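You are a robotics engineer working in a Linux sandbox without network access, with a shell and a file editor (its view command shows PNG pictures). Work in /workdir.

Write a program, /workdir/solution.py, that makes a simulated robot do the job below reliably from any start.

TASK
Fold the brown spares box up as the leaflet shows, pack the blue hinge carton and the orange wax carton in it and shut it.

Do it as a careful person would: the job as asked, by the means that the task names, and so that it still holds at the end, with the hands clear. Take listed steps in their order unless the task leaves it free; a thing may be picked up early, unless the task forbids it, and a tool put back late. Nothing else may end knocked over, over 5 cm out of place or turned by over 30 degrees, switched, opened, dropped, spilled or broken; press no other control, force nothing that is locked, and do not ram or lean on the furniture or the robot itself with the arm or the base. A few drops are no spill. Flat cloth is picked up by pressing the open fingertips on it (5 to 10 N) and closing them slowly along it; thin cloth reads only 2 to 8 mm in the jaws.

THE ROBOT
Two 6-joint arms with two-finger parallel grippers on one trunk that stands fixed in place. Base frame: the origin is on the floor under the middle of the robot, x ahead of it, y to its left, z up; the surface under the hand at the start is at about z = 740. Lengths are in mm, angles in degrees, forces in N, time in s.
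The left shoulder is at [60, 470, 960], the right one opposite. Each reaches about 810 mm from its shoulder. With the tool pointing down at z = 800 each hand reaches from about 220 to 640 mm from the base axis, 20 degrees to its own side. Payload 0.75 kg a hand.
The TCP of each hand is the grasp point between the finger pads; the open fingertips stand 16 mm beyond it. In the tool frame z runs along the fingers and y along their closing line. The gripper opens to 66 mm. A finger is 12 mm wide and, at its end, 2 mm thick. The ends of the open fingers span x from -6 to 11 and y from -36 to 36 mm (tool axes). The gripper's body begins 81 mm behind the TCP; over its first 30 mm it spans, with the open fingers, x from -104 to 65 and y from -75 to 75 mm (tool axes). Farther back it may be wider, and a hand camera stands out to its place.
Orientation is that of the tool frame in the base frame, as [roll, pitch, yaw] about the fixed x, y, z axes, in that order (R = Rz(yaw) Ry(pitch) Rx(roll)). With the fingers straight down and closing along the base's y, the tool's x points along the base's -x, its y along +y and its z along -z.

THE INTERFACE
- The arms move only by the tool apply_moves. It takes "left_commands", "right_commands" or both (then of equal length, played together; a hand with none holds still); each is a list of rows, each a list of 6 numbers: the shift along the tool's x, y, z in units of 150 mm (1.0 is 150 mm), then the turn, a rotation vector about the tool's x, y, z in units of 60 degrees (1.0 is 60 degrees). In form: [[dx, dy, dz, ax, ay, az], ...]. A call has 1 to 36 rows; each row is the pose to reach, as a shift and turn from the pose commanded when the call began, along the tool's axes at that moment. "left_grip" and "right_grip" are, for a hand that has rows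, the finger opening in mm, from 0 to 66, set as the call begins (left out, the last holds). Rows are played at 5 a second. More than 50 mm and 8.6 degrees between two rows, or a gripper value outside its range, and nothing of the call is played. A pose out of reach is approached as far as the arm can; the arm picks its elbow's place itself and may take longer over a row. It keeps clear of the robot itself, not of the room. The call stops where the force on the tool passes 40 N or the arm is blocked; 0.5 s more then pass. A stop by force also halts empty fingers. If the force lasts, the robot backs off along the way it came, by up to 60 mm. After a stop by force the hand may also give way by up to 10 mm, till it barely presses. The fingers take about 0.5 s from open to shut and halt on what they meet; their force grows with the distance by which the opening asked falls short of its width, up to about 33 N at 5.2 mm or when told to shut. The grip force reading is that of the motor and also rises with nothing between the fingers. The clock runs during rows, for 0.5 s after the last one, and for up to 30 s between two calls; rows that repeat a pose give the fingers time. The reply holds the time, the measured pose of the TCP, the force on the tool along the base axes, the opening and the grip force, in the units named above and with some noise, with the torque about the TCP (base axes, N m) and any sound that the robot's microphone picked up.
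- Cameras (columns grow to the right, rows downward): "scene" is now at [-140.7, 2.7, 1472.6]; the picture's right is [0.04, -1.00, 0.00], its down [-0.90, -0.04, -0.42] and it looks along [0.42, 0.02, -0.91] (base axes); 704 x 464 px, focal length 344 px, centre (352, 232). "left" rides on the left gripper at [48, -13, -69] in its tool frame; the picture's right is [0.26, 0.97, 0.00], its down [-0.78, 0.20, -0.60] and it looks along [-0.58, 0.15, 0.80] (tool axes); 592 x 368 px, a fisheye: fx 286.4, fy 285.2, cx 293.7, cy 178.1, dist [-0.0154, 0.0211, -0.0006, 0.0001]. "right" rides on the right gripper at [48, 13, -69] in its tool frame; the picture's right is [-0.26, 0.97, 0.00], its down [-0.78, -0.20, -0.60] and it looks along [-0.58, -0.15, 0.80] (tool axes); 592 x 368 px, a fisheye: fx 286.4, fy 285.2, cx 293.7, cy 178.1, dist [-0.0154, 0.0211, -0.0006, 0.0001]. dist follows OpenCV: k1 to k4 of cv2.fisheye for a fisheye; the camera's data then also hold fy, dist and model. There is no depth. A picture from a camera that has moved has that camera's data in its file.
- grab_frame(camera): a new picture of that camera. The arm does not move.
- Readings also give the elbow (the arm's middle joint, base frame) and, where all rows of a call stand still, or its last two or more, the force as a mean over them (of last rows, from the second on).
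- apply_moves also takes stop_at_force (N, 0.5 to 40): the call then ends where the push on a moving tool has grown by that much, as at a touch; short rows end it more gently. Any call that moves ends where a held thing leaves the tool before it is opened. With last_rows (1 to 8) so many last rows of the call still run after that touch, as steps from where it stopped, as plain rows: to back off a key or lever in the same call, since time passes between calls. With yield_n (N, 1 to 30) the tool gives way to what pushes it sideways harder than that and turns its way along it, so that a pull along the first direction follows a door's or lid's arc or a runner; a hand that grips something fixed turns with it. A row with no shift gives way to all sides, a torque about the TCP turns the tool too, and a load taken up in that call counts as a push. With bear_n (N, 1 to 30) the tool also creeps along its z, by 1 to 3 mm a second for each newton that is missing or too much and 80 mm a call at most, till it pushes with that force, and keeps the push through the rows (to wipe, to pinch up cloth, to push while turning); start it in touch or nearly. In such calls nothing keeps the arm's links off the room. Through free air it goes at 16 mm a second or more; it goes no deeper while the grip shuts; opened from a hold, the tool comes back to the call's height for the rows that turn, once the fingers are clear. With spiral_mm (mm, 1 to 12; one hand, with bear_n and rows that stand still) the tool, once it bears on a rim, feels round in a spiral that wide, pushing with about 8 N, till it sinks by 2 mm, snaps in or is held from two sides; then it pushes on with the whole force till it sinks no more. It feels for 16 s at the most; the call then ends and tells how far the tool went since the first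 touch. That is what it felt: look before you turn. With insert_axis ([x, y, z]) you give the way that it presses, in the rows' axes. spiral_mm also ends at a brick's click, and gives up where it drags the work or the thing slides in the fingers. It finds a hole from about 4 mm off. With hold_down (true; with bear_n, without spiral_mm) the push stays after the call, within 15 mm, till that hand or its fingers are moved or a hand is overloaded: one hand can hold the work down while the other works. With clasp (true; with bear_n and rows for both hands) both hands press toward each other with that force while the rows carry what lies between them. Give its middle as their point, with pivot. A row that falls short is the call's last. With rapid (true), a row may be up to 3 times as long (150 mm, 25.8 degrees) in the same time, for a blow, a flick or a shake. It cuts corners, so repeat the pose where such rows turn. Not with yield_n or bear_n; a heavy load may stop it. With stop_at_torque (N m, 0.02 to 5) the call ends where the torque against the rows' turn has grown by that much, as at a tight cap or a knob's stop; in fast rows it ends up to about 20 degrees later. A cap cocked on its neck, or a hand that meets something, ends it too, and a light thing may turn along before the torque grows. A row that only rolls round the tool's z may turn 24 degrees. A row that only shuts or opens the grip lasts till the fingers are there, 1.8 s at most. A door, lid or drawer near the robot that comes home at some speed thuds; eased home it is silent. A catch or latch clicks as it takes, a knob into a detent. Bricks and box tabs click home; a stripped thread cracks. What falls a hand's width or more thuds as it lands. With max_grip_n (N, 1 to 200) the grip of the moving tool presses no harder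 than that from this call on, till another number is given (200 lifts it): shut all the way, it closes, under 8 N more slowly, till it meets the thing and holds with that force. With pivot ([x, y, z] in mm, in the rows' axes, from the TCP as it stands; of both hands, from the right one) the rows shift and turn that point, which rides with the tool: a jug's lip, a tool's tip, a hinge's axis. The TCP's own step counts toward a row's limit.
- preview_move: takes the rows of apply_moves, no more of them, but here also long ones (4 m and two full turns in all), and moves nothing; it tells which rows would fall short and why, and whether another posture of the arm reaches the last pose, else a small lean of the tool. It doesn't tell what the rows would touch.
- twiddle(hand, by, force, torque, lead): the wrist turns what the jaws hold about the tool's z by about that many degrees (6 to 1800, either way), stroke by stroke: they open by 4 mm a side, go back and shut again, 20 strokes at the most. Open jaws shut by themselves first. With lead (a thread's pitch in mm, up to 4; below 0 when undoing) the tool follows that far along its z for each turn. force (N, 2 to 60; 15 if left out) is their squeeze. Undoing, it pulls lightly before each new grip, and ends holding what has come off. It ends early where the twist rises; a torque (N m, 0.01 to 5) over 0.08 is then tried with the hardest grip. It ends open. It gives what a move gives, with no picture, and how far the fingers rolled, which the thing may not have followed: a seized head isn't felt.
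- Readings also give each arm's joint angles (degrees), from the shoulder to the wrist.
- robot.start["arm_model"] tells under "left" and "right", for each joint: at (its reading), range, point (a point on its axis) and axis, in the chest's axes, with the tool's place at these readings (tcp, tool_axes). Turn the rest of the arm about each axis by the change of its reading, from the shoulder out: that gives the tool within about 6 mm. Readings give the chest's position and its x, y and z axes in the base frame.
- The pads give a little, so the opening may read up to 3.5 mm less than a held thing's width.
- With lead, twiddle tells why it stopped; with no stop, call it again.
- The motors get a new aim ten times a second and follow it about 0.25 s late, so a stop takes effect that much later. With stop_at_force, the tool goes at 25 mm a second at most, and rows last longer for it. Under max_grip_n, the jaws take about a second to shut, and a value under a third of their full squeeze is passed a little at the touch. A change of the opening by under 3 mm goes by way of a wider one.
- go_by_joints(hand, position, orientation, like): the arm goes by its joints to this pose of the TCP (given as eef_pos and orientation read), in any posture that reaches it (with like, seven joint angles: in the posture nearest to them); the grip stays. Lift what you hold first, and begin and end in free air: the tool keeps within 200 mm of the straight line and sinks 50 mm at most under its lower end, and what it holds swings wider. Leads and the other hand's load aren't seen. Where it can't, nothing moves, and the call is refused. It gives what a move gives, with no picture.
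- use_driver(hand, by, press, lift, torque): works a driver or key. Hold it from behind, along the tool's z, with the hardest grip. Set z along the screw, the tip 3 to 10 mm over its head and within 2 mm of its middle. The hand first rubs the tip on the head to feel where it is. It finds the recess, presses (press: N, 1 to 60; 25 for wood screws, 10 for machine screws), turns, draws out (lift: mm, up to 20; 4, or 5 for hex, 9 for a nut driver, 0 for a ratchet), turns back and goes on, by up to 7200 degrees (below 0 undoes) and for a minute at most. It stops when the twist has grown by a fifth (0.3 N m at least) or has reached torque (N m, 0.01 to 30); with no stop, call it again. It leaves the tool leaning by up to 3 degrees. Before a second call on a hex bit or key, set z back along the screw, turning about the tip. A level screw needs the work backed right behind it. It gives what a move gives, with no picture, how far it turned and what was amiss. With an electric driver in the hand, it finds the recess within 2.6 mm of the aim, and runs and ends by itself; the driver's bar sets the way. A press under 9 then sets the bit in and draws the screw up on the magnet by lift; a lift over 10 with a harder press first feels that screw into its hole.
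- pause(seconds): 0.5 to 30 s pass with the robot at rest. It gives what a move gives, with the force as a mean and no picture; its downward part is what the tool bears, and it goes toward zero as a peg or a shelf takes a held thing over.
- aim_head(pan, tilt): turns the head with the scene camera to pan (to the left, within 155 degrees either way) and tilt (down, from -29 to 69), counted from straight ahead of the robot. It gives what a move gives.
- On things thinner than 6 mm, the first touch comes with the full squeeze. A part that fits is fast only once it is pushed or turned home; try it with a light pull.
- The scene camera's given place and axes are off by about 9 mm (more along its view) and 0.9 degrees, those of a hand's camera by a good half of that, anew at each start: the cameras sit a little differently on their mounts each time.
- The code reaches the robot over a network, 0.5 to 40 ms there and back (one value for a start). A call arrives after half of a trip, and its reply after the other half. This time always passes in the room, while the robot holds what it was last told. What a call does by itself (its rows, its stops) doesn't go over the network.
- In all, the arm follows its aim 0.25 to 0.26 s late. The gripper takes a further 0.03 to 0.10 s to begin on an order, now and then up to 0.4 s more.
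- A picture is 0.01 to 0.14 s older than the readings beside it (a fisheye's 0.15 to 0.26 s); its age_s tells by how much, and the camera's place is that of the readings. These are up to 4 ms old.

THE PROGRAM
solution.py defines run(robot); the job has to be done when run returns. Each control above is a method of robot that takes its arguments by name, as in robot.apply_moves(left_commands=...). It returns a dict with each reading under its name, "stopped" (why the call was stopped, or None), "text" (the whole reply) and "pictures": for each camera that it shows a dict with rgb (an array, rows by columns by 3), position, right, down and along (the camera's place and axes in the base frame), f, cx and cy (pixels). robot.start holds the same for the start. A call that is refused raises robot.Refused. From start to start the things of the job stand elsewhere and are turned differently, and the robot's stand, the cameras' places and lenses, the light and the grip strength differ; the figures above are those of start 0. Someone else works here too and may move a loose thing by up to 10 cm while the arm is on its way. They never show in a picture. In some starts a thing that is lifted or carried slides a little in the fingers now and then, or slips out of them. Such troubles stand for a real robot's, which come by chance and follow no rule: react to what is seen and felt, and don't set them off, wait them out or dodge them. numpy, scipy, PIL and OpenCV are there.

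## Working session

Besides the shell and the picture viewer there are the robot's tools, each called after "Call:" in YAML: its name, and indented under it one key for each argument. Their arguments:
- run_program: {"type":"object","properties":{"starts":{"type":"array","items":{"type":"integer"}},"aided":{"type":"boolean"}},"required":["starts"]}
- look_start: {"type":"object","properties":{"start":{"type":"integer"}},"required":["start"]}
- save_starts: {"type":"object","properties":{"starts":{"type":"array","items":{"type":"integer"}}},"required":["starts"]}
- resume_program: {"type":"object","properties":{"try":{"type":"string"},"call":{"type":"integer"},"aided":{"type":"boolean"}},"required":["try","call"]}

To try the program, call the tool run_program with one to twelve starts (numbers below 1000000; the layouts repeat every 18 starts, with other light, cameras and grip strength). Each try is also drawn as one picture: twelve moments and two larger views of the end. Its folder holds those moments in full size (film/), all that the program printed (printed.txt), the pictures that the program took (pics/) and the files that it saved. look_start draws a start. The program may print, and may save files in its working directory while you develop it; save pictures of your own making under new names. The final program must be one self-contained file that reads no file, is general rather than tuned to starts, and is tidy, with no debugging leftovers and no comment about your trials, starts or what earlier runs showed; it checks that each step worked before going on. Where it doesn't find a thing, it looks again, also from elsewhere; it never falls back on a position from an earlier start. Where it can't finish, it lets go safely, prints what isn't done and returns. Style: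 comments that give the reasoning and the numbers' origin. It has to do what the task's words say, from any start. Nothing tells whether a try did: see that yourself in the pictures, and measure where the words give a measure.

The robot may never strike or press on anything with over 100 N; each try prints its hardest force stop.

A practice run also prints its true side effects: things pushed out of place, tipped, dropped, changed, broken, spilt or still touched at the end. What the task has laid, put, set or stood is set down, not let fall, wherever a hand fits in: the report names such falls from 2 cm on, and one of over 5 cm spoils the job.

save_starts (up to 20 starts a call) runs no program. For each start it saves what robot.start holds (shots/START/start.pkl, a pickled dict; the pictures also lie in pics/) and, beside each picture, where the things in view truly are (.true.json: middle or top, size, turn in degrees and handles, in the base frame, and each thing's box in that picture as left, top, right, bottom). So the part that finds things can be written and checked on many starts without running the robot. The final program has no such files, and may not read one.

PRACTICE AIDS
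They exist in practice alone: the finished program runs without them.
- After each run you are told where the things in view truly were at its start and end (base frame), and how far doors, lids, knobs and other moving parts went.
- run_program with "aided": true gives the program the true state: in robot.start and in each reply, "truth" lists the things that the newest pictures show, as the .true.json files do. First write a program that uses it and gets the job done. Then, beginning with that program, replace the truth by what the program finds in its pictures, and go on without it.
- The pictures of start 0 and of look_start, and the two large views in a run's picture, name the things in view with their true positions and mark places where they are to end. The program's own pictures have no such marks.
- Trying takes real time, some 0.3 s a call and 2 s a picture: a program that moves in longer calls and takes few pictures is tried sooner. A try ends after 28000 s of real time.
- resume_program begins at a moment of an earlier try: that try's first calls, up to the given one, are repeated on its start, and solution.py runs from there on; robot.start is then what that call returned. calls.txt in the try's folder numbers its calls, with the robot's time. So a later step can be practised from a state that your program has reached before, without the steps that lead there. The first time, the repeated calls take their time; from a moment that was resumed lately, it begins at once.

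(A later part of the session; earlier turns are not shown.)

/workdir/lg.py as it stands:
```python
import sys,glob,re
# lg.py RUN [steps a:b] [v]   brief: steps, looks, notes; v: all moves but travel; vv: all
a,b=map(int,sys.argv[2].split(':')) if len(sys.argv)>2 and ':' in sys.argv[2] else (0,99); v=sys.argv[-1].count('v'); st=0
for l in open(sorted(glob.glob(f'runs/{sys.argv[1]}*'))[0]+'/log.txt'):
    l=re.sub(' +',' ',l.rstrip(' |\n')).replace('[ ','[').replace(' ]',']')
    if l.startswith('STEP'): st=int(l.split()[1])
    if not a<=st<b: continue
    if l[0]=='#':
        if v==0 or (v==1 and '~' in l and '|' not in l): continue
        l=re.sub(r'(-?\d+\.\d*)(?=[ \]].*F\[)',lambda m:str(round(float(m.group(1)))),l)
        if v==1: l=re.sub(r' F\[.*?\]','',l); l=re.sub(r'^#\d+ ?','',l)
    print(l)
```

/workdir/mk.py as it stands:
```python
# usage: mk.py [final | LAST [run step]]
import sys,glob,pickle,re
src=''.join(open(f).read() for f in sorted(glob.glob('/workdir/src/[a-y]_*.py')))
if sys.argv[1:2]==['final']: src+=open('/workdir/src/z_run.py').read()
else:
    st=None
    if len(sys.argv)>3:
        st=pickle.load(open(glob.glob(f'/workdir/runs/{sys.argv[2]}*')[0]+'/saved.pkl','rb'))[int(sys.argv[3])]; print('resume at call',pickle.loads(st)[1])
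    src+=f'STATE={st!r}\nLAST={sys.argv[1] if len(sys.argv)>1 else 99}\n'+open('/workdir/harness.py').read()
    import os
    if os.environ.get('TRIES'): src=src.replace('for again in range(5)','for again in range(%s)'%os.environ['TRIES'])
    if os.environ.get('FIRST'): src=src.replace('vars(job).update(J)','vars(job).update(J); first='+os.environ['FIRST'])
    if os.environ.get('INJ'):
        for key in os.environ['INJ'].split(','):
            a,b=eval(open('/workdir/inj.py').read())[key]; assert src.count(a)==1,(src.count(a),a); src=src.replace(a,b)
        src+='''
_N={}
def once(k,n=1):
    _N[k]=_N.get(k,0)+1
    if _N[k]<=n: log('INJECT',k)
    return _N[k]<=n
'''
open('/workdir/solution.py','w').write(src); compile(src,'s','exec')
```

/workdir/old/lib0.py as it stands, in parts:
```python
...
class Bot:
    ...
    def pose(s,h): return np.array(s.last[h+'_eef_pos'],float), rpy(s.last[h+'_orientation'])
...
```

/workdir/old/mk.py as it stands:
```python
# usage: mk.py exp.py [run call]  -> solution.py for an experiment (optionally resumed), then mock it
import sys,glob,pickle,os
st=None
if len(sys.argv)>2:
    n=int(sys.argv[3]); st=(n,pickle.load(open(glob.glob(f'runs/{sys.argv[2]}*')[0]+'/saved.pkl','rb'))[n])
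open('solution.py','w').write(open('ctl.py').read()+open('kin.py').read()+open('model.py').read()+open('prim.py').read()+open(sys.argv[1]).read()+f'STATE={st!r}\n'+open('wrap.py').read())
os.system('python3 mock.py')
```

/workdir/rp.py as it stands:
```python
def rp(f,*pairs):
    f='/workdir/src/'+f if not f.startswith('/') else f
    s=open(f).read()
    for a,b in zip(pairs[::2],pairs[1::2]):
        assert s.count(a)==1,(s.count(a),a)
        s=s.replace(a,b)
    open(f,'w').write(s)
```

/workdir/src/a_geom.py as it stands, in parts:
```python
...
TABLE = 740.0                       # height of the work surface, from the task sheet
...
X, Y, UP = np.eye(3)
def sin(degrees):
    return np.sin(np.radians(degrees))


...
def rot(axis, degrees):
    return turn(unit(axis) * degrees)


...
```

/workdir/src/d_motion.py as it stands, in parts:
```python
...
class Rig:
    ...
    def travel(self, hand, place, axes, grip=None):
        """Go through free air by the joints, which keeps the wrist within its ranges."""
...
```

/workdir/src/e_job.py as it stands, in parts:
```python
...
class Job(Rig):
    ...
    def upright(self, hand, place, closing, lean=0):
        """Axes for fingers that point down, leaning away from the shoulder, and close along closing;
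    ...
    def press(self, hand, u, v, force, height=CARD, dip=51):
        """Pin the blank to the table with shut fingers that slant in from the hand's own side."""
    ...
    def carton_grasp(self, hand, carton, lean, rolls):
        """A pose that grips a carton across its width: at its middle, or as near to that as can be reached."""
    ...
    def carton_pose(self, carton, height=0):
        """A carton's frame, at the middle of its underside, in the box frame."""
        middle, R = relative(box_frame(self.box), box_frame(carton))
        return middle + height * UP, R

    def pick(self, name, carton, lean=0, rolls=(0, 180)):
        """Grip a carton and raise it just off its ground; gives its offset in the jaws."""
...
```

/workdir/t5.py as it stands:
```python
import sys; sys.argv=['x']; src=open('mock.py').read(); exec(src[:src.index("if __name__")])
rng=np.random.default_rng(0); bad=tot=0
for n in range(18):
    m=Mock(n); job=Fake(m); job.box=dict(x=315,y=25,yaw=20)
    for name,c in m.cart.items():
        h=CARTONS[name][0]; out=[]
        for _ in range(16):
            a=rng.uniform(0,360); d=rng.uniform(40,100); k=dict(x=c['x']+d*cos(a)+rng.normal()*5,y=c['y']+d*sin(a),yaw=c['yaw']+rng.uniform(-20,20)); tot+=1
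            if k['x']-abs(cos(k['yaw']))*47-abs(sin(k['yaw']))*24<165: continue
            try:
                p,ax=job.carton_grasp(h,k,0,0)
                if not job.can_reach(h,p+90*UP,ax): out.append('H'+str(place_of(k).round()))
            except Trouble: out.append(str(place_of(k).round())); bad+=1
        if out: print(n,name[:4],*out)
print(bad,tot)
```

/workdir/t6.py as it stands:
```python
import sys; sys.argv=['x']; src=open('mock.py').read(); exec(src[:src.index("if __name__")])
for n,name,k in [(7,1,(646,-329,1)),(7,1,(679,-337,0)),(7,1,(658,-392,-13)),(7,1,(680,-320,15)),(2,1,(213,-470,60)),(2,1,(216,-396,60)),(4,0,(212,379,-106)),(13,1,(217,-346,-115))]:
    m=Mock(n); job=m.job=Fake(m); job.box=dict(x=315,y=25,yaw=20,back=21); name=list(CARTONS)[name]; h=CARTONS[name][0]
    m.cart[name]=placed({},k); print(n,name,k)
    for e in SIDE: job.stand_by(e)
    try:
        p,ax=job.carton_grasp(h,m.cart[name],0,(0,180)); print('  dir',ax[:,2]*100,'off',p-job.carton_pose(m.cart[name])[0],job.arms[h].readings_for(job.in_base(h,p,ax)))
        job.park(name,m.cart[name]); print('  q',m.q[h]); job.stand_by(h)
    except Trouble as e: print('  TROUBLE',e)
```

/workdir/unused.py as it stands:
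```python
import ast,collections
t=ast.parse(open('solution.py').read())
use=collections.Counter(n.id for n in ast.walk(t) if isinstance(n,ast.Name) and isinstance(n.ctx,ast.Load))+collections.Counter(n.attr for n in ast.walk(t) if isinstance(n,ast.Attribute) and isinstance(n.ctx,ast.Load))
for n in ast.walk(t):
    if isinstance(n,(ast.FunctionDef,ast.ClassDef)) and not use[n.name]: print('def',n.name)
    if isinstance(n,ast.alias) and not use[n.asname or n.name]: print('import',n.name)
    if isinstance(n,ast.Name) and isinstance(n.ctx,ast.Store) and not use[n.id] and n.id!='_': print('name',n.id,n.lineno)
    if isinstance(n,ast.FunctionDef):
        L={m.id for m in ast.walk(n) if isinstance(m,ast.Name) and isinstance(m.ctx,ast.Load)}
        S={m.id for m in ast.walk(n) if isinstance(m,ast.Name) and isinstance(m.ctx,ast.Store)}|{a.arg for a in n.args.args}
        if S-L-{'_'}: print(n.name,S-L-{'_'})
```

View /workdir/runs/088_start43/film.png

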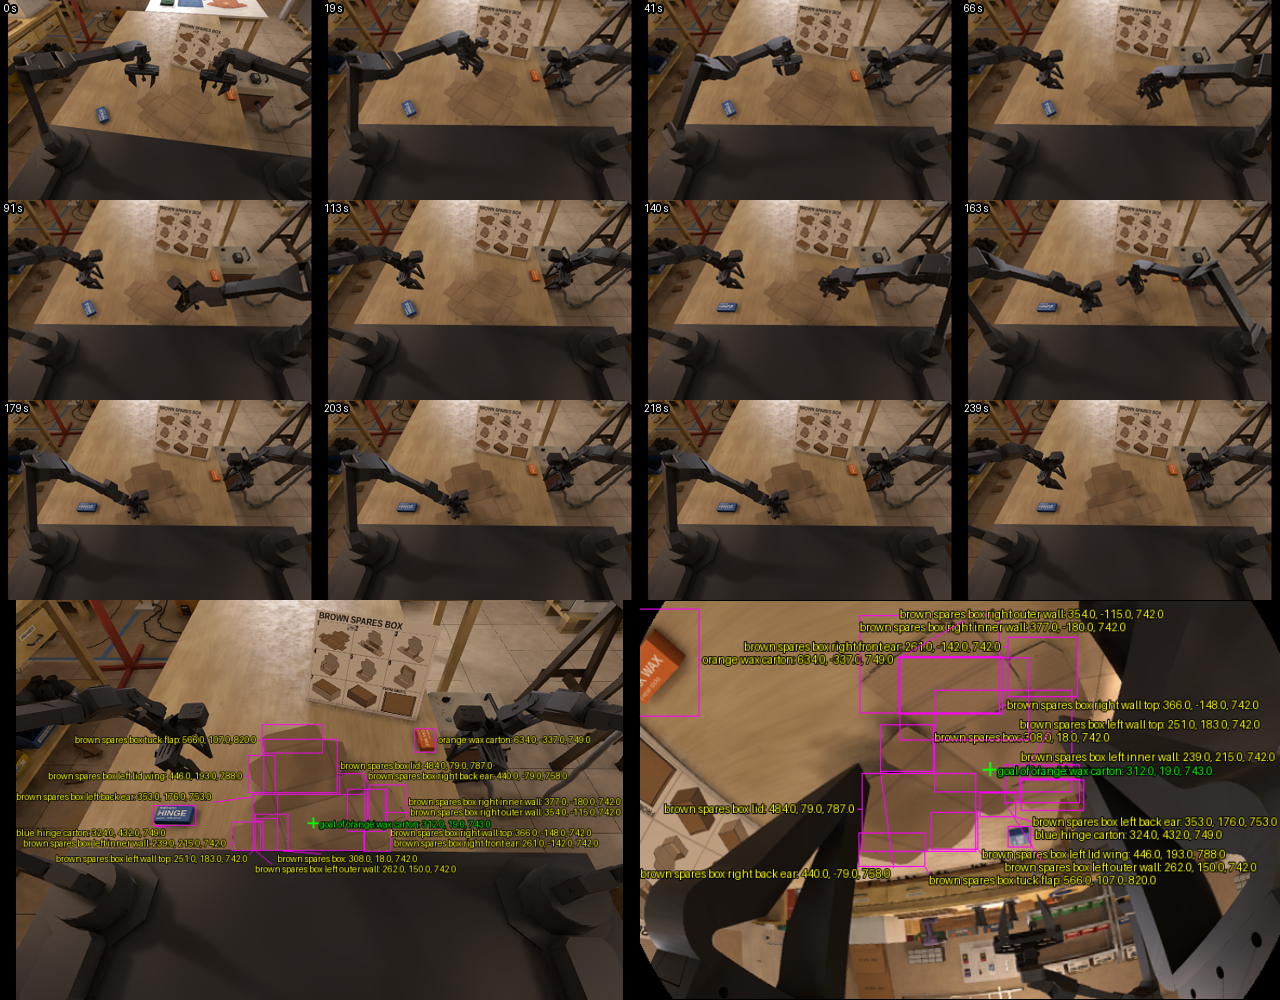

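```bash
cd /workdir && python3 - <<'E'
from rp import rp
rp('e_job.py','''    def carton_grasp(self, hand, carton, lean, rolls):
        """A pose that grips a carton across its width: at its middle, or as near to that as can be reached."""
        middle, R = self.carton_pose(carton)
        choices = product((0, 12, -12, 24, -24, 36, -36, 48), (0, 14, -14, 28, -28))
        for roll, (tilt, along) in product(rolls, sorted(choices, key=lambda choice: np.hypot(*choice))):
            place = middle + along * R[:, 0] + 5 * UP
            axes = self.upright(hand, place, R[:, 1], lean + tilt) @ rot(UP, roll)
''','''    def carton_grasp(self, hand, carton, lean, roll):
        """A pose that grips a carton across its width: at its middle, or as near to that as can be reached.
        As a last resort the jaws are canted, which lifts their rail over the chest plate."""
        middle, R = self.carton_pose(carton)
        choices = product((0, 12, -12, 24, -24, 36, -36), (0, 14, -14, 28, -28))
        for cant, (tilt, along) in product((0, 12, -12), sorted(choices, key=lambda choice: np.hypot(*choice))):
            place = middle + along * R[:, 0] + (5 + 20 * abs(sin(cant))) * UP
            axes = self.upright(hand, place, R[:, 1], lean + tilt) @ rot(UP, roll) @ rot(X, cant)
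''','def pick(self, name, carton, lean=0, rolls=(0, 180)):','def pick(self, name, carton, lean=0, roll=0):',
'''            place, axes = self.carton_grasp(hand, carton, lean, rolls)
''','''            place, axes = self.carton_grasp(hand, carton, lean, roll)
''','''carton, lean, rolls)
        self.travel(hand, place + 70''','''carton, lean, roll)
        self.travel(hand, place + 70''','carton), 15, [180])','carton), 15, 180)',
"- offset) > 6:","- offset) > 9:","self.press('left', 12, 65, 14)","self.press('left', 12, 65, 13)")
rp('d_motion.py','''the leaflet leans back from about x = 650.''','''the leaflet leans back from about x = 650, and from beyond any work.''',
'''(x > 630 + 0.3 * (z - TABLE))).any())''','''(x > max(630, pose[0][0] + 30) + 0.3 * (z - TABLE))).any())''')
E
sed -i 's/range(16)/range(40)/' t5.py; python3 t5.py; sed -i 's/0,(0,180))/0,0)/; s/^for n,name,k in/SAG*=0; LAG*=0; LAG_PER_LOAD*=0\nfor n,name,k in/' t6.py; python3 t6.py | grep -v "far" 
```

```text
0 1440
7 orange wax carton (646, -329, 1)
  dir [ 38.5 -13.2 -91.4] off [0. 0. 5.] [ 15.6  49.9  73.3 -10.6  33.9  22.2]
  14 r set_down:7 put_aside:6 park:7 f--oran 4
  q [ 22.5  -7.2 145.   37.   38.6 -96.1]
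7 orange wax carton (679, -337, 0)
  dir [ 38.2 -13.9 -91.4] off [0. 0. 5.] [14.  55.8 61.1 -8.8 40.  19.6]
  14 r set_down:7 put_aside:6 park:7 f--oran 4
  q [ 22.5  -7.2 145.   37.   38.6 -96.1]
7 orange wax carton (658, -392, -13)
  dir [ 34.1 -22.2 -91.4] off [0. 0. 5.] [ 10.7  50.7  71.7 -16.   36.5  34.8]
  14 r set_down:7 put_aside:6 park:7 f--oran 4
  q [ 22.5  -7.2 145.   37.   38.6 -96.1]
7 orange wax carton (680, -320, 15)
  dir [ 40.5  -3.5 -91.4] off [0. 0. 5.] [13.4 56.4 59.9  1.  39.7 -2.3]
  14 r set_down:7 put_aside:6 park:7 f--oran 4
  q [ 22.5  -7.2 145.   37.   38.6 -96.1]
2 orange wax carton (213, -470, 60)
  dir [-28.9   2.9 -95.7] off [10.7  9.   9.2] [  7.5  13.  148.   -3.4  35.9 -48.2]
  8 r pick:13 park:6 f+-chest 0
  9 r pick:16 park:6 f+-chest 8
  11 r pick:19 park:6 f+-chest 8
  14 r set_down:7 put_aside:6 park:7 f+-oran 3 f--oran 3
  q [ 42.6   9.7 119.7  -0.6  67.5 -45.8]
2 orange wax carton (216, -396, 60)
  dir [-28.9   2.9 -95.7] off [0.  0.  9.2] [ 22.7  14.1 145.4   4.   37.3 -39.5]
  7 r travel:13 pick:12 park:6 f+-chest 7
  8 r pick:13 park:6 f+-chest 0
  9 r pick:16 park:6 f+-chest 4
  11 r pick:19 park:6 f+-chest 4
  14 r set_down:7 put_aside:6 park:7 f+-oran 3 f--oran 3
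  q [ 40.8   8.3 121.8  -1.1  66.8 -47.3]
4 blue hinge carton (212, 379, -106)
  dir [-16.8  12.2 -97.8] off [0.  0.  9.2] [ 28.4  11.5 148.5   4.9  31.9 -82. ]
  7 l travel:13 pick:12 park:6 f--chest 0
  8 l pick:13 park:6 f--chest 0
  9 l pick:16 park:6 f--chest 0
  11 l pick:19 park:6 f--chest 0
  14 l set_down:7 put_aside:6 park:7 f+-blue 3 f--blue 3
  q [  8.1   0.9 130.6   1.9  60.4 -83.1]
13 orange wax carton (217, -346, -115)
  dir [-29.1   0.3 -95.7] off [0.  0.  9.2] [ 34.   16.5 140.1   6.6  40.  -35.4]
  7 r travel:13 pick:12 park:6 f+-chest 7
  8 r pick:13 park:6 f+-chest 0
  9 r pick:16 park:6 f+-chest 4
  11 r pick:19 park:6 f+-chest 4
  14 r set_down:7 put_aside:6 park:7 f+-oran 3 f--oran 3
  q [ 40.8   8.3 121.8  -1.1  66.8 -47.3]
```

```bash
cd /workdir && python3 - <<'E'
from rp import rp
rp('e_job.py','''as can be reached.
        As a last resort the jaws are canted, which lifts their rail over the chest plate."""
        middle, R = self.carton_pose(carton)
        choices = product((0, 12, -12, 24, -24, 36, -36), (0, 14, -14, 28, -28))
        for cant, (tilt, along) in product((0, 12, -12), sorted(choices, key=lambda choice: np.hypot(*choice))):
            place = middle + along * R[:, 0] + (5 + 20 * abs(sin(cant))) * UP
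            axes = self.upright(hand, place, R[:, 1], lean + tilt) @ rot(UP, roll) @ rot(X, cant)
''','''as can be reached."""
        middle, R = self.carton_pose(carton)
        choices = product((0, 12, -12, 24, -24, 36, -36), (0, 14, -14, 28, -28))
        for tilt, along in sorted(choices, key=lambda choice: np.hypot(*choice)):
            place = middle + along * R[:, 0] + 5 * UP
            axes = self.upright(hand, place, R[:, 1], lean + tilt) @ rot(UP, roll)
''')
E
python3 t5.py; for r in runs/088*; do b=$(basename $r); echo $b $(python3 lg.py $b 10:14 v | grep -E "hook_side:8|raise_side:17" | sed -E 's/.*\| //' | tr '\n' ';') $(python3 lg.py $b 10:14 v | grep -c "lock_side:13") $(grep -E "LOOK.*back=.*[rl]w=([789]|10)" $r/log.txt | grep -v flap | grep -oE "[rl]w=[0-9]+/[0-9]+" | tr '\n' ' '); done 2>/dev/null; for r in 088_start38 088_start41 088_start44; do python3 lg.py $r 10:14 | grep -E "[rl]o=[34]"; done; cat src/z_run.py; sed -n 1,30p src/a_geom.py
```

```text
4 blue [ 239.  331. -105.]
13 oran [ 216. -296. -105.] [ 231. -336. -106.] [ 212. -265. -108.]
15 oran [ 228. -339.  -71.]
5 1440
088_start38 ri=22 rt=9 ro=84 rfe=89 rbe=88;x=434 y=-3 yaw=2 ri=22 rt=80;lo=83 li=23 front=89 lfe=89;x=435 y=-5 yaw=-1 lt=80 li=23; 3 rw=87/86 lw=89/89
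088_start39 ro=84 rt=8 rbe=88 ri=21 rfe=89;x=426 y=7 yaw=3 rt=78 rbe=92 ri=24;lo=83 lfe=89;x=427 y=3 yaw=1 lt=80 li=23; 4 rw=88/85 lw=85/85
088_start40 rt=8 ro=85 ri=20 rbe=89 rfe=89;x=433 y=-2 yaw=2 rt=77 ri=23;lt=9 lo=83 li=22 lfe=89;yaw=-1 lt=78 li=23; 2
088_start41 rfe=89 ro=84 rt=9 ri=22 rbe=89;x=425 y=-0 yaw=2 rt=77 ri=23;lo=83 li=21 lfe=89;x=427 y=-4 yaw=-1 lt=77 li=23; 2 rw=89/87 lw=87/88
088_start42 rfe=89 ro=84 rt=8 ri=21 rbe=88;x=427 y=2 yaw=2 rt=78 ri=26 rbe=93 back=83;front=89 lbe=89 lfe=89 lo=85 lt=8 li=21;x=429 y=-2 yaw=-1 lt=77 li=23; 3 rw=86/85 lw=88/88
088_start43 0
088_start44 rbe=88 ro=84 rt=8 ri=21 rfe=89;x=420 yaw=1 rt=73 ri=24;li=22 lt=8 lo=84 lfe=89 front=89;x=418 y=0 yaw=-2 li=23 lt=77; 3 rw=94/93 lw=93/94
088_start45 rbe=88 ro=84 rt=8 ri=21 rfe=89;yaw=1 rbe=92 rt=78 ri=26;lo=84 li=21 lfe=89 lbe=89;x=428 y=-0 yaw=0 lt=78 li=22; 2 rw=91/93 lw=89/88
088_start46 ro=84 rt=8 rfe=89 ri=21 rbe=88;x=423 yaw=2 rt=75 ri=25 rbe=92;lbe=89 lo=84 lt=8 li=22 lfe=89 front=89;x=423 y=-3 yaw=-1 lt=78 li=24; 2 rw=87/87 lw=88/88
088_start52 rbe=89 rt=8 ro=86 ri=20 rfe=89;y=-1 yaw=1 rt=81 ri=23;lfe=89 lo=83 lt=9 li=21;y=-2 yaw=-0 lt=78 li=22; 2 rw=97/94 lw=89/89
LOOK17 #300 [426.9 -1.8 0.3] err [-4.3 4. 0.3] rfe=80/86 ro=36/38 ri=17/12
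LOOK18 #307 [430.7 1.4 1.9] err [-3.7 4.4 0.1] rfe=80/87 ro=47/47 ri=14/12
LOOK22 #360 [428.9 -0.9 0.8] err [-4.2 2.4 0.3] lfe=78/85 lo=37/38 li=17/12
LOOK23 #367 [430.9 -2.5 -0.4] err [-3.9 2.5 0.2] lfe=78/86 lo=46/46 li=16/12
LOOK20 #316 [425.8 0.1 0.8] err [2.2 2.1 0.] rfe=79/86 ro=37/38 ri=15/12
LOOK21 #323 [428.1 2.1 1.8] err [2.9 2.5 0.3] rfe=79/87 ro=47/46 ri=13/12
LOOK25 #368 [427.7 0.2 0.5] err [2.6 2.2 0.5] lfe=78/86 lo=36/39 li=18/12
LOOK26 #375 [430.6 -0.3 -0.3] err [3.4 3.3 0.8] lfe=78/87 lbe=78/83 lo=47/46 li=12/12
LOOK17 #300 [425.7 -0.3 0.1] err [7.1 -2.9 -0.2] lfe=76/82 rfe=79/86 ro=37/38 ri=17/12
LOOK18 #307 [427.3 1.1 0.8] err [7.1 -2.9 -0.2] lfe=76/82 rfe=79/87 ro=45/46 ri=13/12
LOOK22 #352 [422.6 -1.7 -1.] err [6.2 -3.7 -0.2] lfe=76/85 lo=37/38 li=17/12
LOOK23 #359 [425.2 -3.7 -2.1] err [6.8 -3.6 -0.2] lfe=76/86 lo=46/46 li=14/12
def run(robot):
    job = Job(robot)
    steps = job.steps()
    for i, step in enumerate(steps):
        if not job.attempt(*step):
            print('Not done:', '; '.join(what for what, *_ in steps[i:]))
            return
    print('The box is folded up, packed and shut.')
"""Fold the brown spares box as its leaflet shows, pack the two cartons in it and shut it.

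The box is a roll-end mailer. The leaflet's order is: front and back wall up, ears in, side
walls up and rolled over the ears till their tabs click, goods in, lid down with its wings and
its tuck flap inside.

Three things shape the program:
- The fingertips lie millimetres and degrees from where they are read, and the board is only
  3 mm thick. So the flat blank first serves as a target to calibrate arms and cameras.
- Creases spring back by almost half. So each is folded well past upright, and then stays
  where it belongs while the hands do the next one.
- Things may slip or be moved. So after each step a model of the box is fitted to new pictures,
  and a step that has not worked is done again from what is seen.

Lengths are in mm, angles in degrees, forces in N.
"""
from contextlib import suppress
from functools import partial
from itertools import product

import cv2
import numpy as np
from scipy.ndimage import map_coordinates
from scipy.optimize import least_squares, minimize
from scipy.spatial.transform import Rotation

# ----------------------------------------------------------------------------- geometry

TABLE = 740.0                       # height of the work surface, from the task sheet
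SIDE = {'left': 1, 'right': -1}
```

```bash
cd /workdir; python3 mock.py 99 7 2>&1 | grep -v far | tail -12; python3 mk.py final; python3 unused.py; awk 'length>120' solution.py; sed -n 30,172p solution.py; cat src/c_vision.py | sed -n 1,264p
```

```text
  71 l set_down:7 put_aside:6 park:7 f--blue 3
  108 r set_down:7 put_aside:6 park:7 f+-oran 3
  277 r raise_side:17 HANDS 20
  327 l raise_side:17 HANDS 20
  351 r let_go:6 stand_by:3 pack:10 f+-front 2 f--front -1
  369 l set_down:3 pack:26 f+-floor 8 f--floor 8
  370 l set_down:7 pack:26 f+-blue 4 f+-floor 8 f--floor 8
  391 r set_down:3 pack:26 f+-floor 8 f--floor 8
  392 r set_down:7 pack:26 f+-oran 4 f+-floor 8 f--floor 8
  404 l clamp_front:12 fold_flap:3 f--blue 15
layout 7 485 calls 118 pics 987 s
def run
SIDE = {'left': 1, 'right': -1}
OTHER = {'left': 'right', 'right': 'left'}


def vec(*numbers):
    return np.array(numbers, float)


X, Y, UP = np.eye(3)


def sin(degrees):
    return np.sin(np.radians(degrees))


def cos(degrees):
    return np.cos(np.radians(degrees))


def unit(v):
    return v / (np.linalg.norm(v, axis=-1, keepdims=True) + 1e-12)


def turn(rotation_vector):
    """Rotation matrix of a rotation vector in degrees."""
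    return cv2.Rodrigues(np.radians(rotation_vector))[0]


def turn_vector(R):
    return Rotation.from_matrix(R).as_rotvec(degrees=True)


def rot(axis, degrees):
    return turn(unit(axis) * degrees)


def compose(a, b):
    """Poses are (position, rotation matrix); this is pose b, given in frame a."""
    return a[0] + a[1] @ b[0], a[1] @ b[1]


def relative(a, b):
    """Pose b as seen from frame a."""
    return a[1].T @ (b[0] - a[0]), a[1].T @ b[1]


def nudged(pose, change):
    """The pose shifted and turned by six numbers along its own axes."""
    return compose(pose, (change[:3], turn(change[3:6])))


def between(a, b, t):
    return a[0] + (b[0] - a[0]) * t, a[1] @ turn(turn_vector(a[1].T @ b[1]) * t)


def steps_needed(a, b, mm, degrees):
    shift, R = relative(a, b)
    return int(max(np.linalg.norm(shift) / mm, np.linalg.norm(turn_vector(R)) / degrees) - 1e-6) + 1


def arc(start, end, step=12):
    """Angles from just after start up to end, at most step apart."""
    return np.linspace(start, end, int(abs(end - start) / step) + 2)[1:]


class Trouble(Exception):
    """A step did not work out."""


# ----------------------------------------------------------------------------- arm kinematics
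# Link lengths are those of robot.start['arm_model']. The robot lists seven joint angles, of
# which the third never moves; the six others are used here.

TOOL_AXES = np.array([[0, 0, 1.], [0, 1, 0], [-1, 0, 0]])     # tool axes with a straight wrist
UPPER_ARM, FOREARM, HAND = vec(60, 0, 300), 300., 199.8


def shoulder(hand):
    return vec(60, 470 * SIDE[hand], 960)


def chain(hand, q):
    """The tool's pose, and the axis of each joint with a point on it."""
    s = SIDE[hand]
    base = rot(UP, -s * q[0])
    upper = base @ rot(Y, q[1])
    fore = upper @ rot(Y, q[2] - 90)
    rolled = fore @ rot(X, -s * q[3])
    bent = rolled @ rot(Y, q[4])
    elbow = shoulder(hand) + upper @ UPPER_ARM
    wrist = elbow + fore[:, 0] * FOREARM
    pose = wrist + bent[:, 0] * HAND, bent @ rot(X, -s * q[5]) @ TOOL_AXES
    axes = [-s * UP, base[:, 1], base[:, 1], -s * fore[:, 0], rolled[:, 1], -s * bent[:, 0]]
    return pose, np.array(axes), np.array([shoulder(hand)] * 2 + [elbow] + [wrist] * 3)


def tool_pose(hand, q):
    return chain(hand, q)[0]


def joints_for(hand, pose, near=None):
    """Elbow-up joint angles; of the two wrist postures the one nearest to near, if given."""
    s = SIDE[hand]
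    wrist = pose[0] - HAND * pose[1][:, 2] - shoulder(hand)
    d, a, b = np.linalg.norm(wrist), np.linalg.norm(UPPER_ARM), FOREARM
    if d >= a + b:
        raise Trouble(f'the {hand} hand cannot reach {pose[0].round()}')
    yaw, rise = np.degrees([np.arctan2(wrist[1], wrist[0]), np.arcsin(wrist[2] / d)])
    upper = rise + np.degrees(np.arccos((a * a + d * d - b * b) / (2 * a * d)))
    fore = rise - np.degrees(np.arccos((b * b + d * d - a * a) / (2 * b * d)))
    lean = 90 - upper - np.degrees(np.arctan2(UPPER_ARM[0], UPPER_ARM[2]))
    M = (rot(UP, yaw) @ rot(Y, -fore)).T @ pose[1] @ TOOL_AXES.T
    roll, bend, spin = np.degrees([np.arctan2(M[1, 0], -M[2, 0]), np.arccos(np.clip(M[0, 0], -1, 1)),
                                   np.arctan2(M[0, 1], M[0, 2])])
    q = vec(-s * yaw, lean, 90 - fore - lean, -s * roll, bend, -s * spin)
    flipped = (q * vec(1, 1, 1, 1, -1, 1) + vec(180, 180, 180, 0, 180, 0)) % 360 - 180
    return q if near is None or np.abs(q - near).sum() < np.abs(flipped - near).sum() else flipped


def weight_torques(hand, q):
    """Torque of the arm's weight on each joint in N m, with rough masses for its three links."""
    pose, axes, points = chain(hand, q)
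    links = [(0.8, points[1] + 0.7 * (points[2] - points[1]), 2),
             (0.85, points[2] + 0.6 * (points[3] - points[2]), 3),
             (0.9, points[3] + 0.45 * (pose[0] - points[3]), 5)]
    levers = sum(kg * (middle - points) * (np.arange(6) < carried_by)[:, None] for kg, middle, carried_by in links)
    return 0.00981 * (levers[:, 0] * axes[:, 1] - levers[:, 1] * axes[:, 0])


def arm_spheres(hand, q, opening):
    """Spheres (x, y, z, radius) that cover the arm, to tell what it hides in a picture."""
    (p, R), _, points = chain(hand, q)
    fingers = [(2, k * (opening / 2 + 0.27 * back), 16 - back, 9 + 0.32 * back)
               for k in (1, -1) for back in (0, 12, 26, 42, 60, 80)]
    body = [(0, -50, -96, 42), (0, 0, -96, 42), (0, 50, -96, 42), (50, -13 * SIDE[hand], -85, 30),
            (-88, 0, -125, 47), (0, 0, -150, 50), (0, 0, -200, 50)]
    spheres = [(*(p + R @ part[:3]), part[3]) for part in fingers + body]
    for a, b in ((points[1], points[2]), (points[2], points[3])):
        spheres += [(*middle, 45) for middle in np.linspace(a, b, 7)]
    return np.array(spheres)


# ----------------------------------------------------------------------------- the box
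# ----------------------------------------------------------------------------- finding the box

COLOUR_STEP, REVERSE_STEP, DARK_LINE, ANY_EDGE = range(4)
DIRECTIONS = 12                     # line directions told apart, 15 degrees each
LEVELS = 12                         # the maps are kept as bytes, with this value for a typical line


def line_maps(rgb):
    """How much each pixel looks like each kind of line, for each direction of its normal.

    Board and wooden table are about equally bright, but the table is yellower. That tint,
    log G - 0.6 log R - 0.4 log B, does not change in shadow. It steps by about 0.03 at a cut
    edge; a crease is about 6 % darker than the board; faces at an angle differ by 12 % or more.
    Each map is scaled by these typical values."""
    logs = np.log(rgb.astype(np.float32) + 5)
    light, tint = logs.mean(-1), logs @ np.float32([-0.6, 1, -0.4])
    maps = np.empty((4, DIRECTIONS) + light.shape, np.int8)
    y, x = np.mgrid[-9:10, -9:10]
    for k in range(DIRECTIONS):
        angle = 180 * k / DIRECTIONS
        across, along = (x * cos(angle) + y * sin(angle)) / 1.15, (y * cos(angle) - x * sin(angle)) / 3.5
        bell = np.exp(-(across ** 2 + along ** 2) / 2)
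        step, ridge = across * bell, (across ** 2 - np.average(across ** 2, weights=bell)) * bell
        step, ridge = (2 * kernel / np.abs(kernel).sum() for kernel in (step, ridge))
        tint_step = cv2.filter2D(tint, -1, step) / 0.03
        light_step = np.abs(cv2.filter2D(light, -1, step)) / 0.12
        dark = cv2.filter2D(light, -1, ridge) / 0.04 - light_step
        for kind, strength in ((COLOUR_STEP, tint_step), (REVERSE_STEP, -tint_step), (DARK_LINE, dark),
                               (ANY_EDGE, np.maximum(np.hypot(light_step, tint_step), dark / 2))):
            maps[kind, k] = np.clip(np.rint(strength * LEVELS), -127, 127)
    return maps.reshape(-1, *light.shape)


def map_numbers(kind, normals, twist=0):
    """Which line map belongs to each kind of line with its normal, turned by twist directions."""
    steps = np.rint(np.arctan2(normals[:, 1], normals[:, 0]) / np.pi * DIRECTIONS).astype(int) + twist
    reverse = (kind == COLOUR_STEP) & (steps % (2 * DIRECTIONS) >= DIRECTIONS)
    return np.where(reverse, REVERSE_STEP, kind) * DIRECTIONS + steps % DIRECTIONS


def stated_pose(picture):
    axes = np.array([picture['right'], picture['down'], picture['along']]).T
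    return vec(*picture['position']), Rotation.from_matrix(axes).as_matrix()


class View:
    """A picture, the best known pose of its camera, and spheres that cover the arms in it."""

    def __init__(self, picture, pose, spheres):
        self.picture, self.pose = picture, pose
        # The spheres are kept in the camera's frame, where its own hand stays put.
        spheres = spheres[np.linalg.norm(spheres[:, :3] - pose[0], axis=1) > spheres[:, 3]]
        self.middles, self.radii = (spheres[:, :3] - pose[0]) @ pose[1], spheres[:, 3]
        self.fisheye = picture.get('model') == 'fisheye'
        # Halved, a hand camera's pixel covers about 2 mm of the box, as the scene camera's does.
        self.scale = 0.5 if self.fisheye else 1
        self.rgb = cv2.resize(np.ascontiguousarray(picture['rgb']), None, fx=self.scale, fy=self.scale,
                              interpolation=cv2.INTER_AREA)
        self.size = vec(*self.rgb.shape[1::-1])
        self.maps = line_maps(self.rgb)

    def pixels(self, points, pose=None):
        eye, R = pose or self.pose
        local, lens = (points - eye) @ R, self.picture
        if self.fisheye:
            radius = np.hypot(local[..., :1], local[..., 1:2]) + 1e-9
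            angle = np.arctan2(radius, local[..., 2:])
            flat = local[..., :2] / radius * angle * np.polyval([*lens['dist'][::-1], 1], angle ** 2)
        else:
            flat = local[..., :2] / local[..., 2:]
        return (flat * (lens['f'], lens.get('fy', lens['f'])) + (lens['cx'], lens['cy'])) * self.scale - 0.5

    def open_to(self, points, pose=None):
        """Whether points are well inside the picture and not behind the robot."""
        eye, R = pose or self.pose
        off_centre = np.abs(self.pixels(points, pose) - self.size / 2)
        inside = (off_centre < self.size / 2 - 8).all(1) & (np.linalg.norm(off_centre, axis=1) < self.size[0] / 2)
        rays, reach = unit(points - eye), np.linalg.norm(points - eye, axis=1)
        along = rays @ R @ self.middles.T
        miss = (self.middles ** 2).sum(1) - along ** 2
        behind_arm = ((miss < self.radii ** 2) & (along > 0) & (along < reach[:, None] + 10)).any(1)
        # The chest plate reaches to x = 170 and up to z = 840.
        height_at_plate = eye[2] + (170 - eye[0]) * rays[:, 2] / (rays[:, 0] + 1e-9)
        behind_chest = (points[:, 0] < 185) | ((eye[0] < 170) & (height_at_plate < 855))
        return inside & ~behind_arm & ~behind_chest

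    def expected(self, shape, pose=None):
        """The marks that should show: their numbers, their places on the blank, their kinds of
        line, and +1 or -1 as their panel shows its inner or its outer face."""
        eye = (pose or self.pose)[0]
        every = np.arange(len(MARK_PANEL))
        cut, crease, gap = (MARK_SORT == sort for sort in (CUT, CREASE, GAP))
        sight = np.einsum('nij,ni->nj', shape.turns[MARK_PANEL], eye - shape.points(every, MARK_PLACE))
        sense, outside = np.sign(sight[:, 2]), (sight * MARK_NORMAL).sum(1)
        fold = np.clip(shape.folds[MARK_PANEL], -100, 100) * crease
        # A cut edge shows its far corner against the background where its cut face is in sight,
        # else its near one. A crease shows its inner corner if both inner faces are in sight.
        inner = (sense > 0) & (sight[:, 2] * cos(fold) - outside * sin(fold) > 0)
        face = np.select([cut, gap, inner], [-sense * np.sign(outside), 0.7, 1], -1) * CARD / 2
        local = MARK_PLACE + face[:, None] * (UP - MARK_NORMAL * (sin(fold / 2) / cos(fold / 2))[:, None])
        points = shape.points(every, local)
        lying = (points[:, 2] < TABLE + 5) & (shape.turns[MARK_PANEL, 2, 2] > cos(10))
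        kind = np.select([~cut & (np.abs(fold) < 10), lying], [DARK_LINE, COLOUR_STEP], ANY_EDGE)
        # Far or foreshortened marks are thinned out to about one in 3 pixels.
        spacing = np.linalg.norm(self.pixels(shape.points(every, local + 10 * MARK_TANGENT), pose)
                                 - self.pixels(points, pose), axis=1)
        distinct = np.where(gap, lying & (spacing > 5), every * 0.618 % 1 < spacing / 3) & ~(lying & MARK_BLURRED)
        seen = distinct & self.open_to(points, pose) & ~shape.hides(eye, points)
        return every[seen], local[seen], kind[seen], sense[seen]

    def lines(self, shape, marks, local, sense, pose=None):
        """Pixel and outward normal in the picture of each mark."""
        points = shape.points(marks, local)
        pixels = self.pixels(points, pose)
        along = unit(self.pixels(points + shape.directions(marks, MARK_TANGENT[marks]), pose) - pixels)
        return pixels, along[:, ::-1] * (-1, 1) * sense[:, None]

    def profiles(self, kind, pixels, normals, offsets, twist=0):
        """Each mark's line map across the mark, for its own direction or one twist steps off it."""
        probes = pixels[:, None] + offsets[:, None] * normals[:, None]
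        layers = map_numbers(kind, normals, twist)[:, None] + 0 * offsets
        return map_coordinates(self.maps, [layers, probes[..., 1], probes[..., 0]], float, order=1) / LEVELS

    def match(self, shape, span, pose=None):
        """For each expected mark the strongest fitting line within span pixels across it."""
        marks, local, kind, sense = self.expected(shape, pose)
        pixels, normals = self.lines(shape, marks, local, sense, pose)
        offsets = np.arange(-span - 1.5, span + 1.6, 0.25)
        profiles = self.profiles(kind, pixels, normals, offsets)
        # A parabola through the values a pixel to either side places the peak between pixels.
        best, rows = profiles[:, 4:-4].argmax(1) + 4, np.arange(len(marks))
        before, peak, after = (profiles[rows, best + k] for k in (-4, 0, 4))
        shift = offsets[best] + (after - before) / (4 * peak - 2 * before - 2 * after + 1e-9)
        found = (peak > 0.35) & (peak > before) & (peak > after) & (np.abs(shift) < span)
        return marks[found], local[found], sense[found], (pixels + shift[:, None] * normals)[found], len(marks)

    def misfit(self, shape, matched, pose=None):
        marks, local, sense, found, _ = matched
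        pixels, normals = self.lines(shape, marks, local, sense, pose)
        return ((found - pixels) * normals).sum(1)

    def agreement(self, box, pose=None):
        """How many marks have their line within a pixel, and how many should show."""
        matched = self.match(Shape(box), 3, pose)
        return int((np.abs(self.misfit(Shape(box), matched, pose)) < 1).sum()), matched[-1]

    def support(self, box, name, pose):
        """How well the picture supports the angle of one fold, in marks; a mark on nothing costs 0.2.

        Grain and shading also raise the line maps. So a line counts only by what it has more than
        2 pixels to either side and than turned by 30 degrees. Marks that fall on one line share it."""
        shape = Shape(box)
        marks, local, kind, sense = self.expected(shape, pose)
        (pixels, normals), offsets = self.lines(shape, marks, local, sense, pose), np.arange(-2, 2.1, 0.5)
        own, *rivals = (self.profiles(kind, pixels, normals, offsets + aside, twist)
                        for aside, twist in ((0, 0), (2, 0), (-2, 0), (0, 2), (0, -2)))
        support = (np.clip(2 * (own - np.max(rivals, 0)), 0, 1) * np.exp(-(offsets / 1.2) ** 2 / 2)).max(1)
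        own_crease = (MARK_PANEL[marks] == NAMES.index(name)) & (MARK_SORT[marks] == CREASE)
        gaps = pixels - pixels[:, None]
        distances = (gaps ** 2).sum(2) / 9 + (gaps * normals).sum(2) ** 2 / 2
        sharing = (np.exp(-distances / 2) * (np.abs(normals @ normals.T) > cos(25))).sum(1)
        return ((support - 0.2) / sharing)[~own_crease].sum()

    def lenient_maps(self, slack):
        """Line maps, in percent, that forgive slack pixels; capped, and zero on average over any clutter."""
        disc, lenient = cv2.getStructuringElement(cv2.MORPH_ELLIPSE, (2 * slack + 1,) * 2), np.empty_like(self.maps)
        for i, layer in enumerate(self.maps):
            widened = cv2.dilate(np.clip(layer * np.float32(100 / LEVELS), 0, 120), disc)
            lenient[i] = np.rint(widened - cv2.blur(widened, (25, 25)))
        return lenient

    def scores(self, box, lenient, shifts, panels):
        """How well the picture supports these panels at each shift; a mark on nothing costs 0.1."""
        shape = Shape(box)
        expected = self.expected(shape)
        wanted = np.isin(NAMES, panels)[MARK_PANEL[expected[0]]]
        marks, local, kind, sense = (part[wanted] for part in expected)
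        layers = map_numbers(kind, self.lines(shape, marks, local, sense)[1])
        points, scores = shape.points(marks, local), []
        for first in range(0, len(shifts), 200):    # in parts, to spare memory
            pixels = self.pixels(points + shifts[first:first + 200, None])
            column, row = np.clip(pixels + 0.5, 0, self.size - 1).astype(int).transpose(2, 0, 1)
            scores.append((lenient[layers, row, column] / 100 - 0.1).sum(1))
        return np.concatenate(scores)


def search_place(views, box, reach, swing, panels=NAMES):
    """Try the box all over a square on the table and a range of yaws, coarsely and then finely."""
    for reach, swing, step, slack in ((reach, swing, 8, 2), (9, 3, 3, 1)):
        grid = np.arange(-(reach // step), reach // step + 1) * step
        shifts = np.array([vec(x, y, 0) for x in grid for y in grid])
        # At the blank's rim, 230 mm out, a yaw step of step / 4 degrees is as long as a grid step.
        yaws = box['yaw'] + np.linspace(-swing, swing, 2 * int(np.ceil(4 * swing / step)) + 1)
        scores = np.zeros((len(yaws), len(shifts)))
        for view in views:
            lenient = view.lenient_maps(slack)
            scores += [view.scores({**box, 'yaw': yaw}, lenient, shifts, panels) for yaw in yaws]
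        i, j = np.unravel_index(scores.argmax(), scores.shape)
        box = {**box, 'x': box['x'] + shifts[j, 0], 'y': box['y'] + shifts[j, 1], 'yaw': yaws[i]}
    return box


def search_fold(views, poses, box, name):
    """Try one fold at all angles; each 40 degrees from the expected one needs one more mark's support."""
    expected = box.get(name, 0)
    angles = np.arange(-72 if 'ear' in name else -12, 125, 1.5 if name in ('back', 'lid') else 3)
    scores = [sum(view.support({**box, name: angle}, name, pose) for view, pose in zip(views, poses))
              for angle in angles]
    return {**box, name: angles[np.argmax(scores - np.abs(angles - expected) / 40)]}


def adjust(views, build, spread, spans, start=None):
    """Least-squares fit of numbers x, a priori 0 +- spread, to the lines in the views.

    build(x) gives the box state and each view's camera pose. Lines are matched anew for each
    span; the Cauchy loss keeps shadows and wood grain from pulling."""
    x = np.zeros(len(spread)) if start is None else start
    for span in spans:
        box, poses = build(x)
        matches = [view.match(Shape(box), span, pose) for view, pose in zip(views, poses)]

        def residuals(x):
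            box, poses = build(x)
            shape = Shape(box)
            misfits = np.concatenate([view.misfit(shape, matched, pose)
                                      for view, matched, pose in zip(views, matches, poses)])
            return np.r_[np.sign(misfits) * np.sqrt(np.log1p((4 * misfits / span) ** 2)), x / spread]

        x = least_squares(residuals, x, x_scale=spread, max_nfev=12, ftol=1e-4).x
    return x


def camera_on_box(view, box, pose):
    """The camera pose near the given one at which the picture fits the box best."""
    change = adjust([view], lambda x: (box, [nudged(pose, x)]), vec(15, 15, 15, 3, 3, 3), (7, 4, 3, 2))
    return nudged(pose, change)


def refine(views, box, folds, spans):
    """Fit the box's place and these folds; gives the box state and each view's camera pose."""
    keys, frame = ['x', 'y', 'yaw', *folds], box_frame(box)

    def build(x):
        return ({**box, **{key: box[key] + change for key, change in zip(keys, x)}},
                [compose(nudged(frame, change), relative(frame, view.pose))
                 for view, change in zip(views, x[len(keys):].reshape(-1, 6))])

    # Calibration on the flat blank leaves each camera a little free to swing round the box.
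    spread = np.r_[np.full(len(keys), 3.), np.tile([0.5, 0.5, 0.5, 0.3, 0.3, 0.1], len(views))]
    return build(adjust(views, build, spread, spans))


def fit_box(views, box, unsure):
    """The box state near the given one that fits the views, and the share of marks that agree with it."""
    box, poses = refine(views, box, [], (4,))
    for name in unsure:
        box = search_fold(views, poses, box, name)
    # The long walls and the lid keep creeping by a few degrees; all else rests or is locked.
    creeping = [name for name in ('front', 'back', 'lid') if name in box and name not in unsure]
    box, poses = refine(views, box, unsure + creeping, (4, 2.5, 2))
    agreeing, showing = np.sum([view.agreement(box, pose) for view, pose in zip(views, poses)], 0)
    return box, agreeing / max(showing, 60)
```

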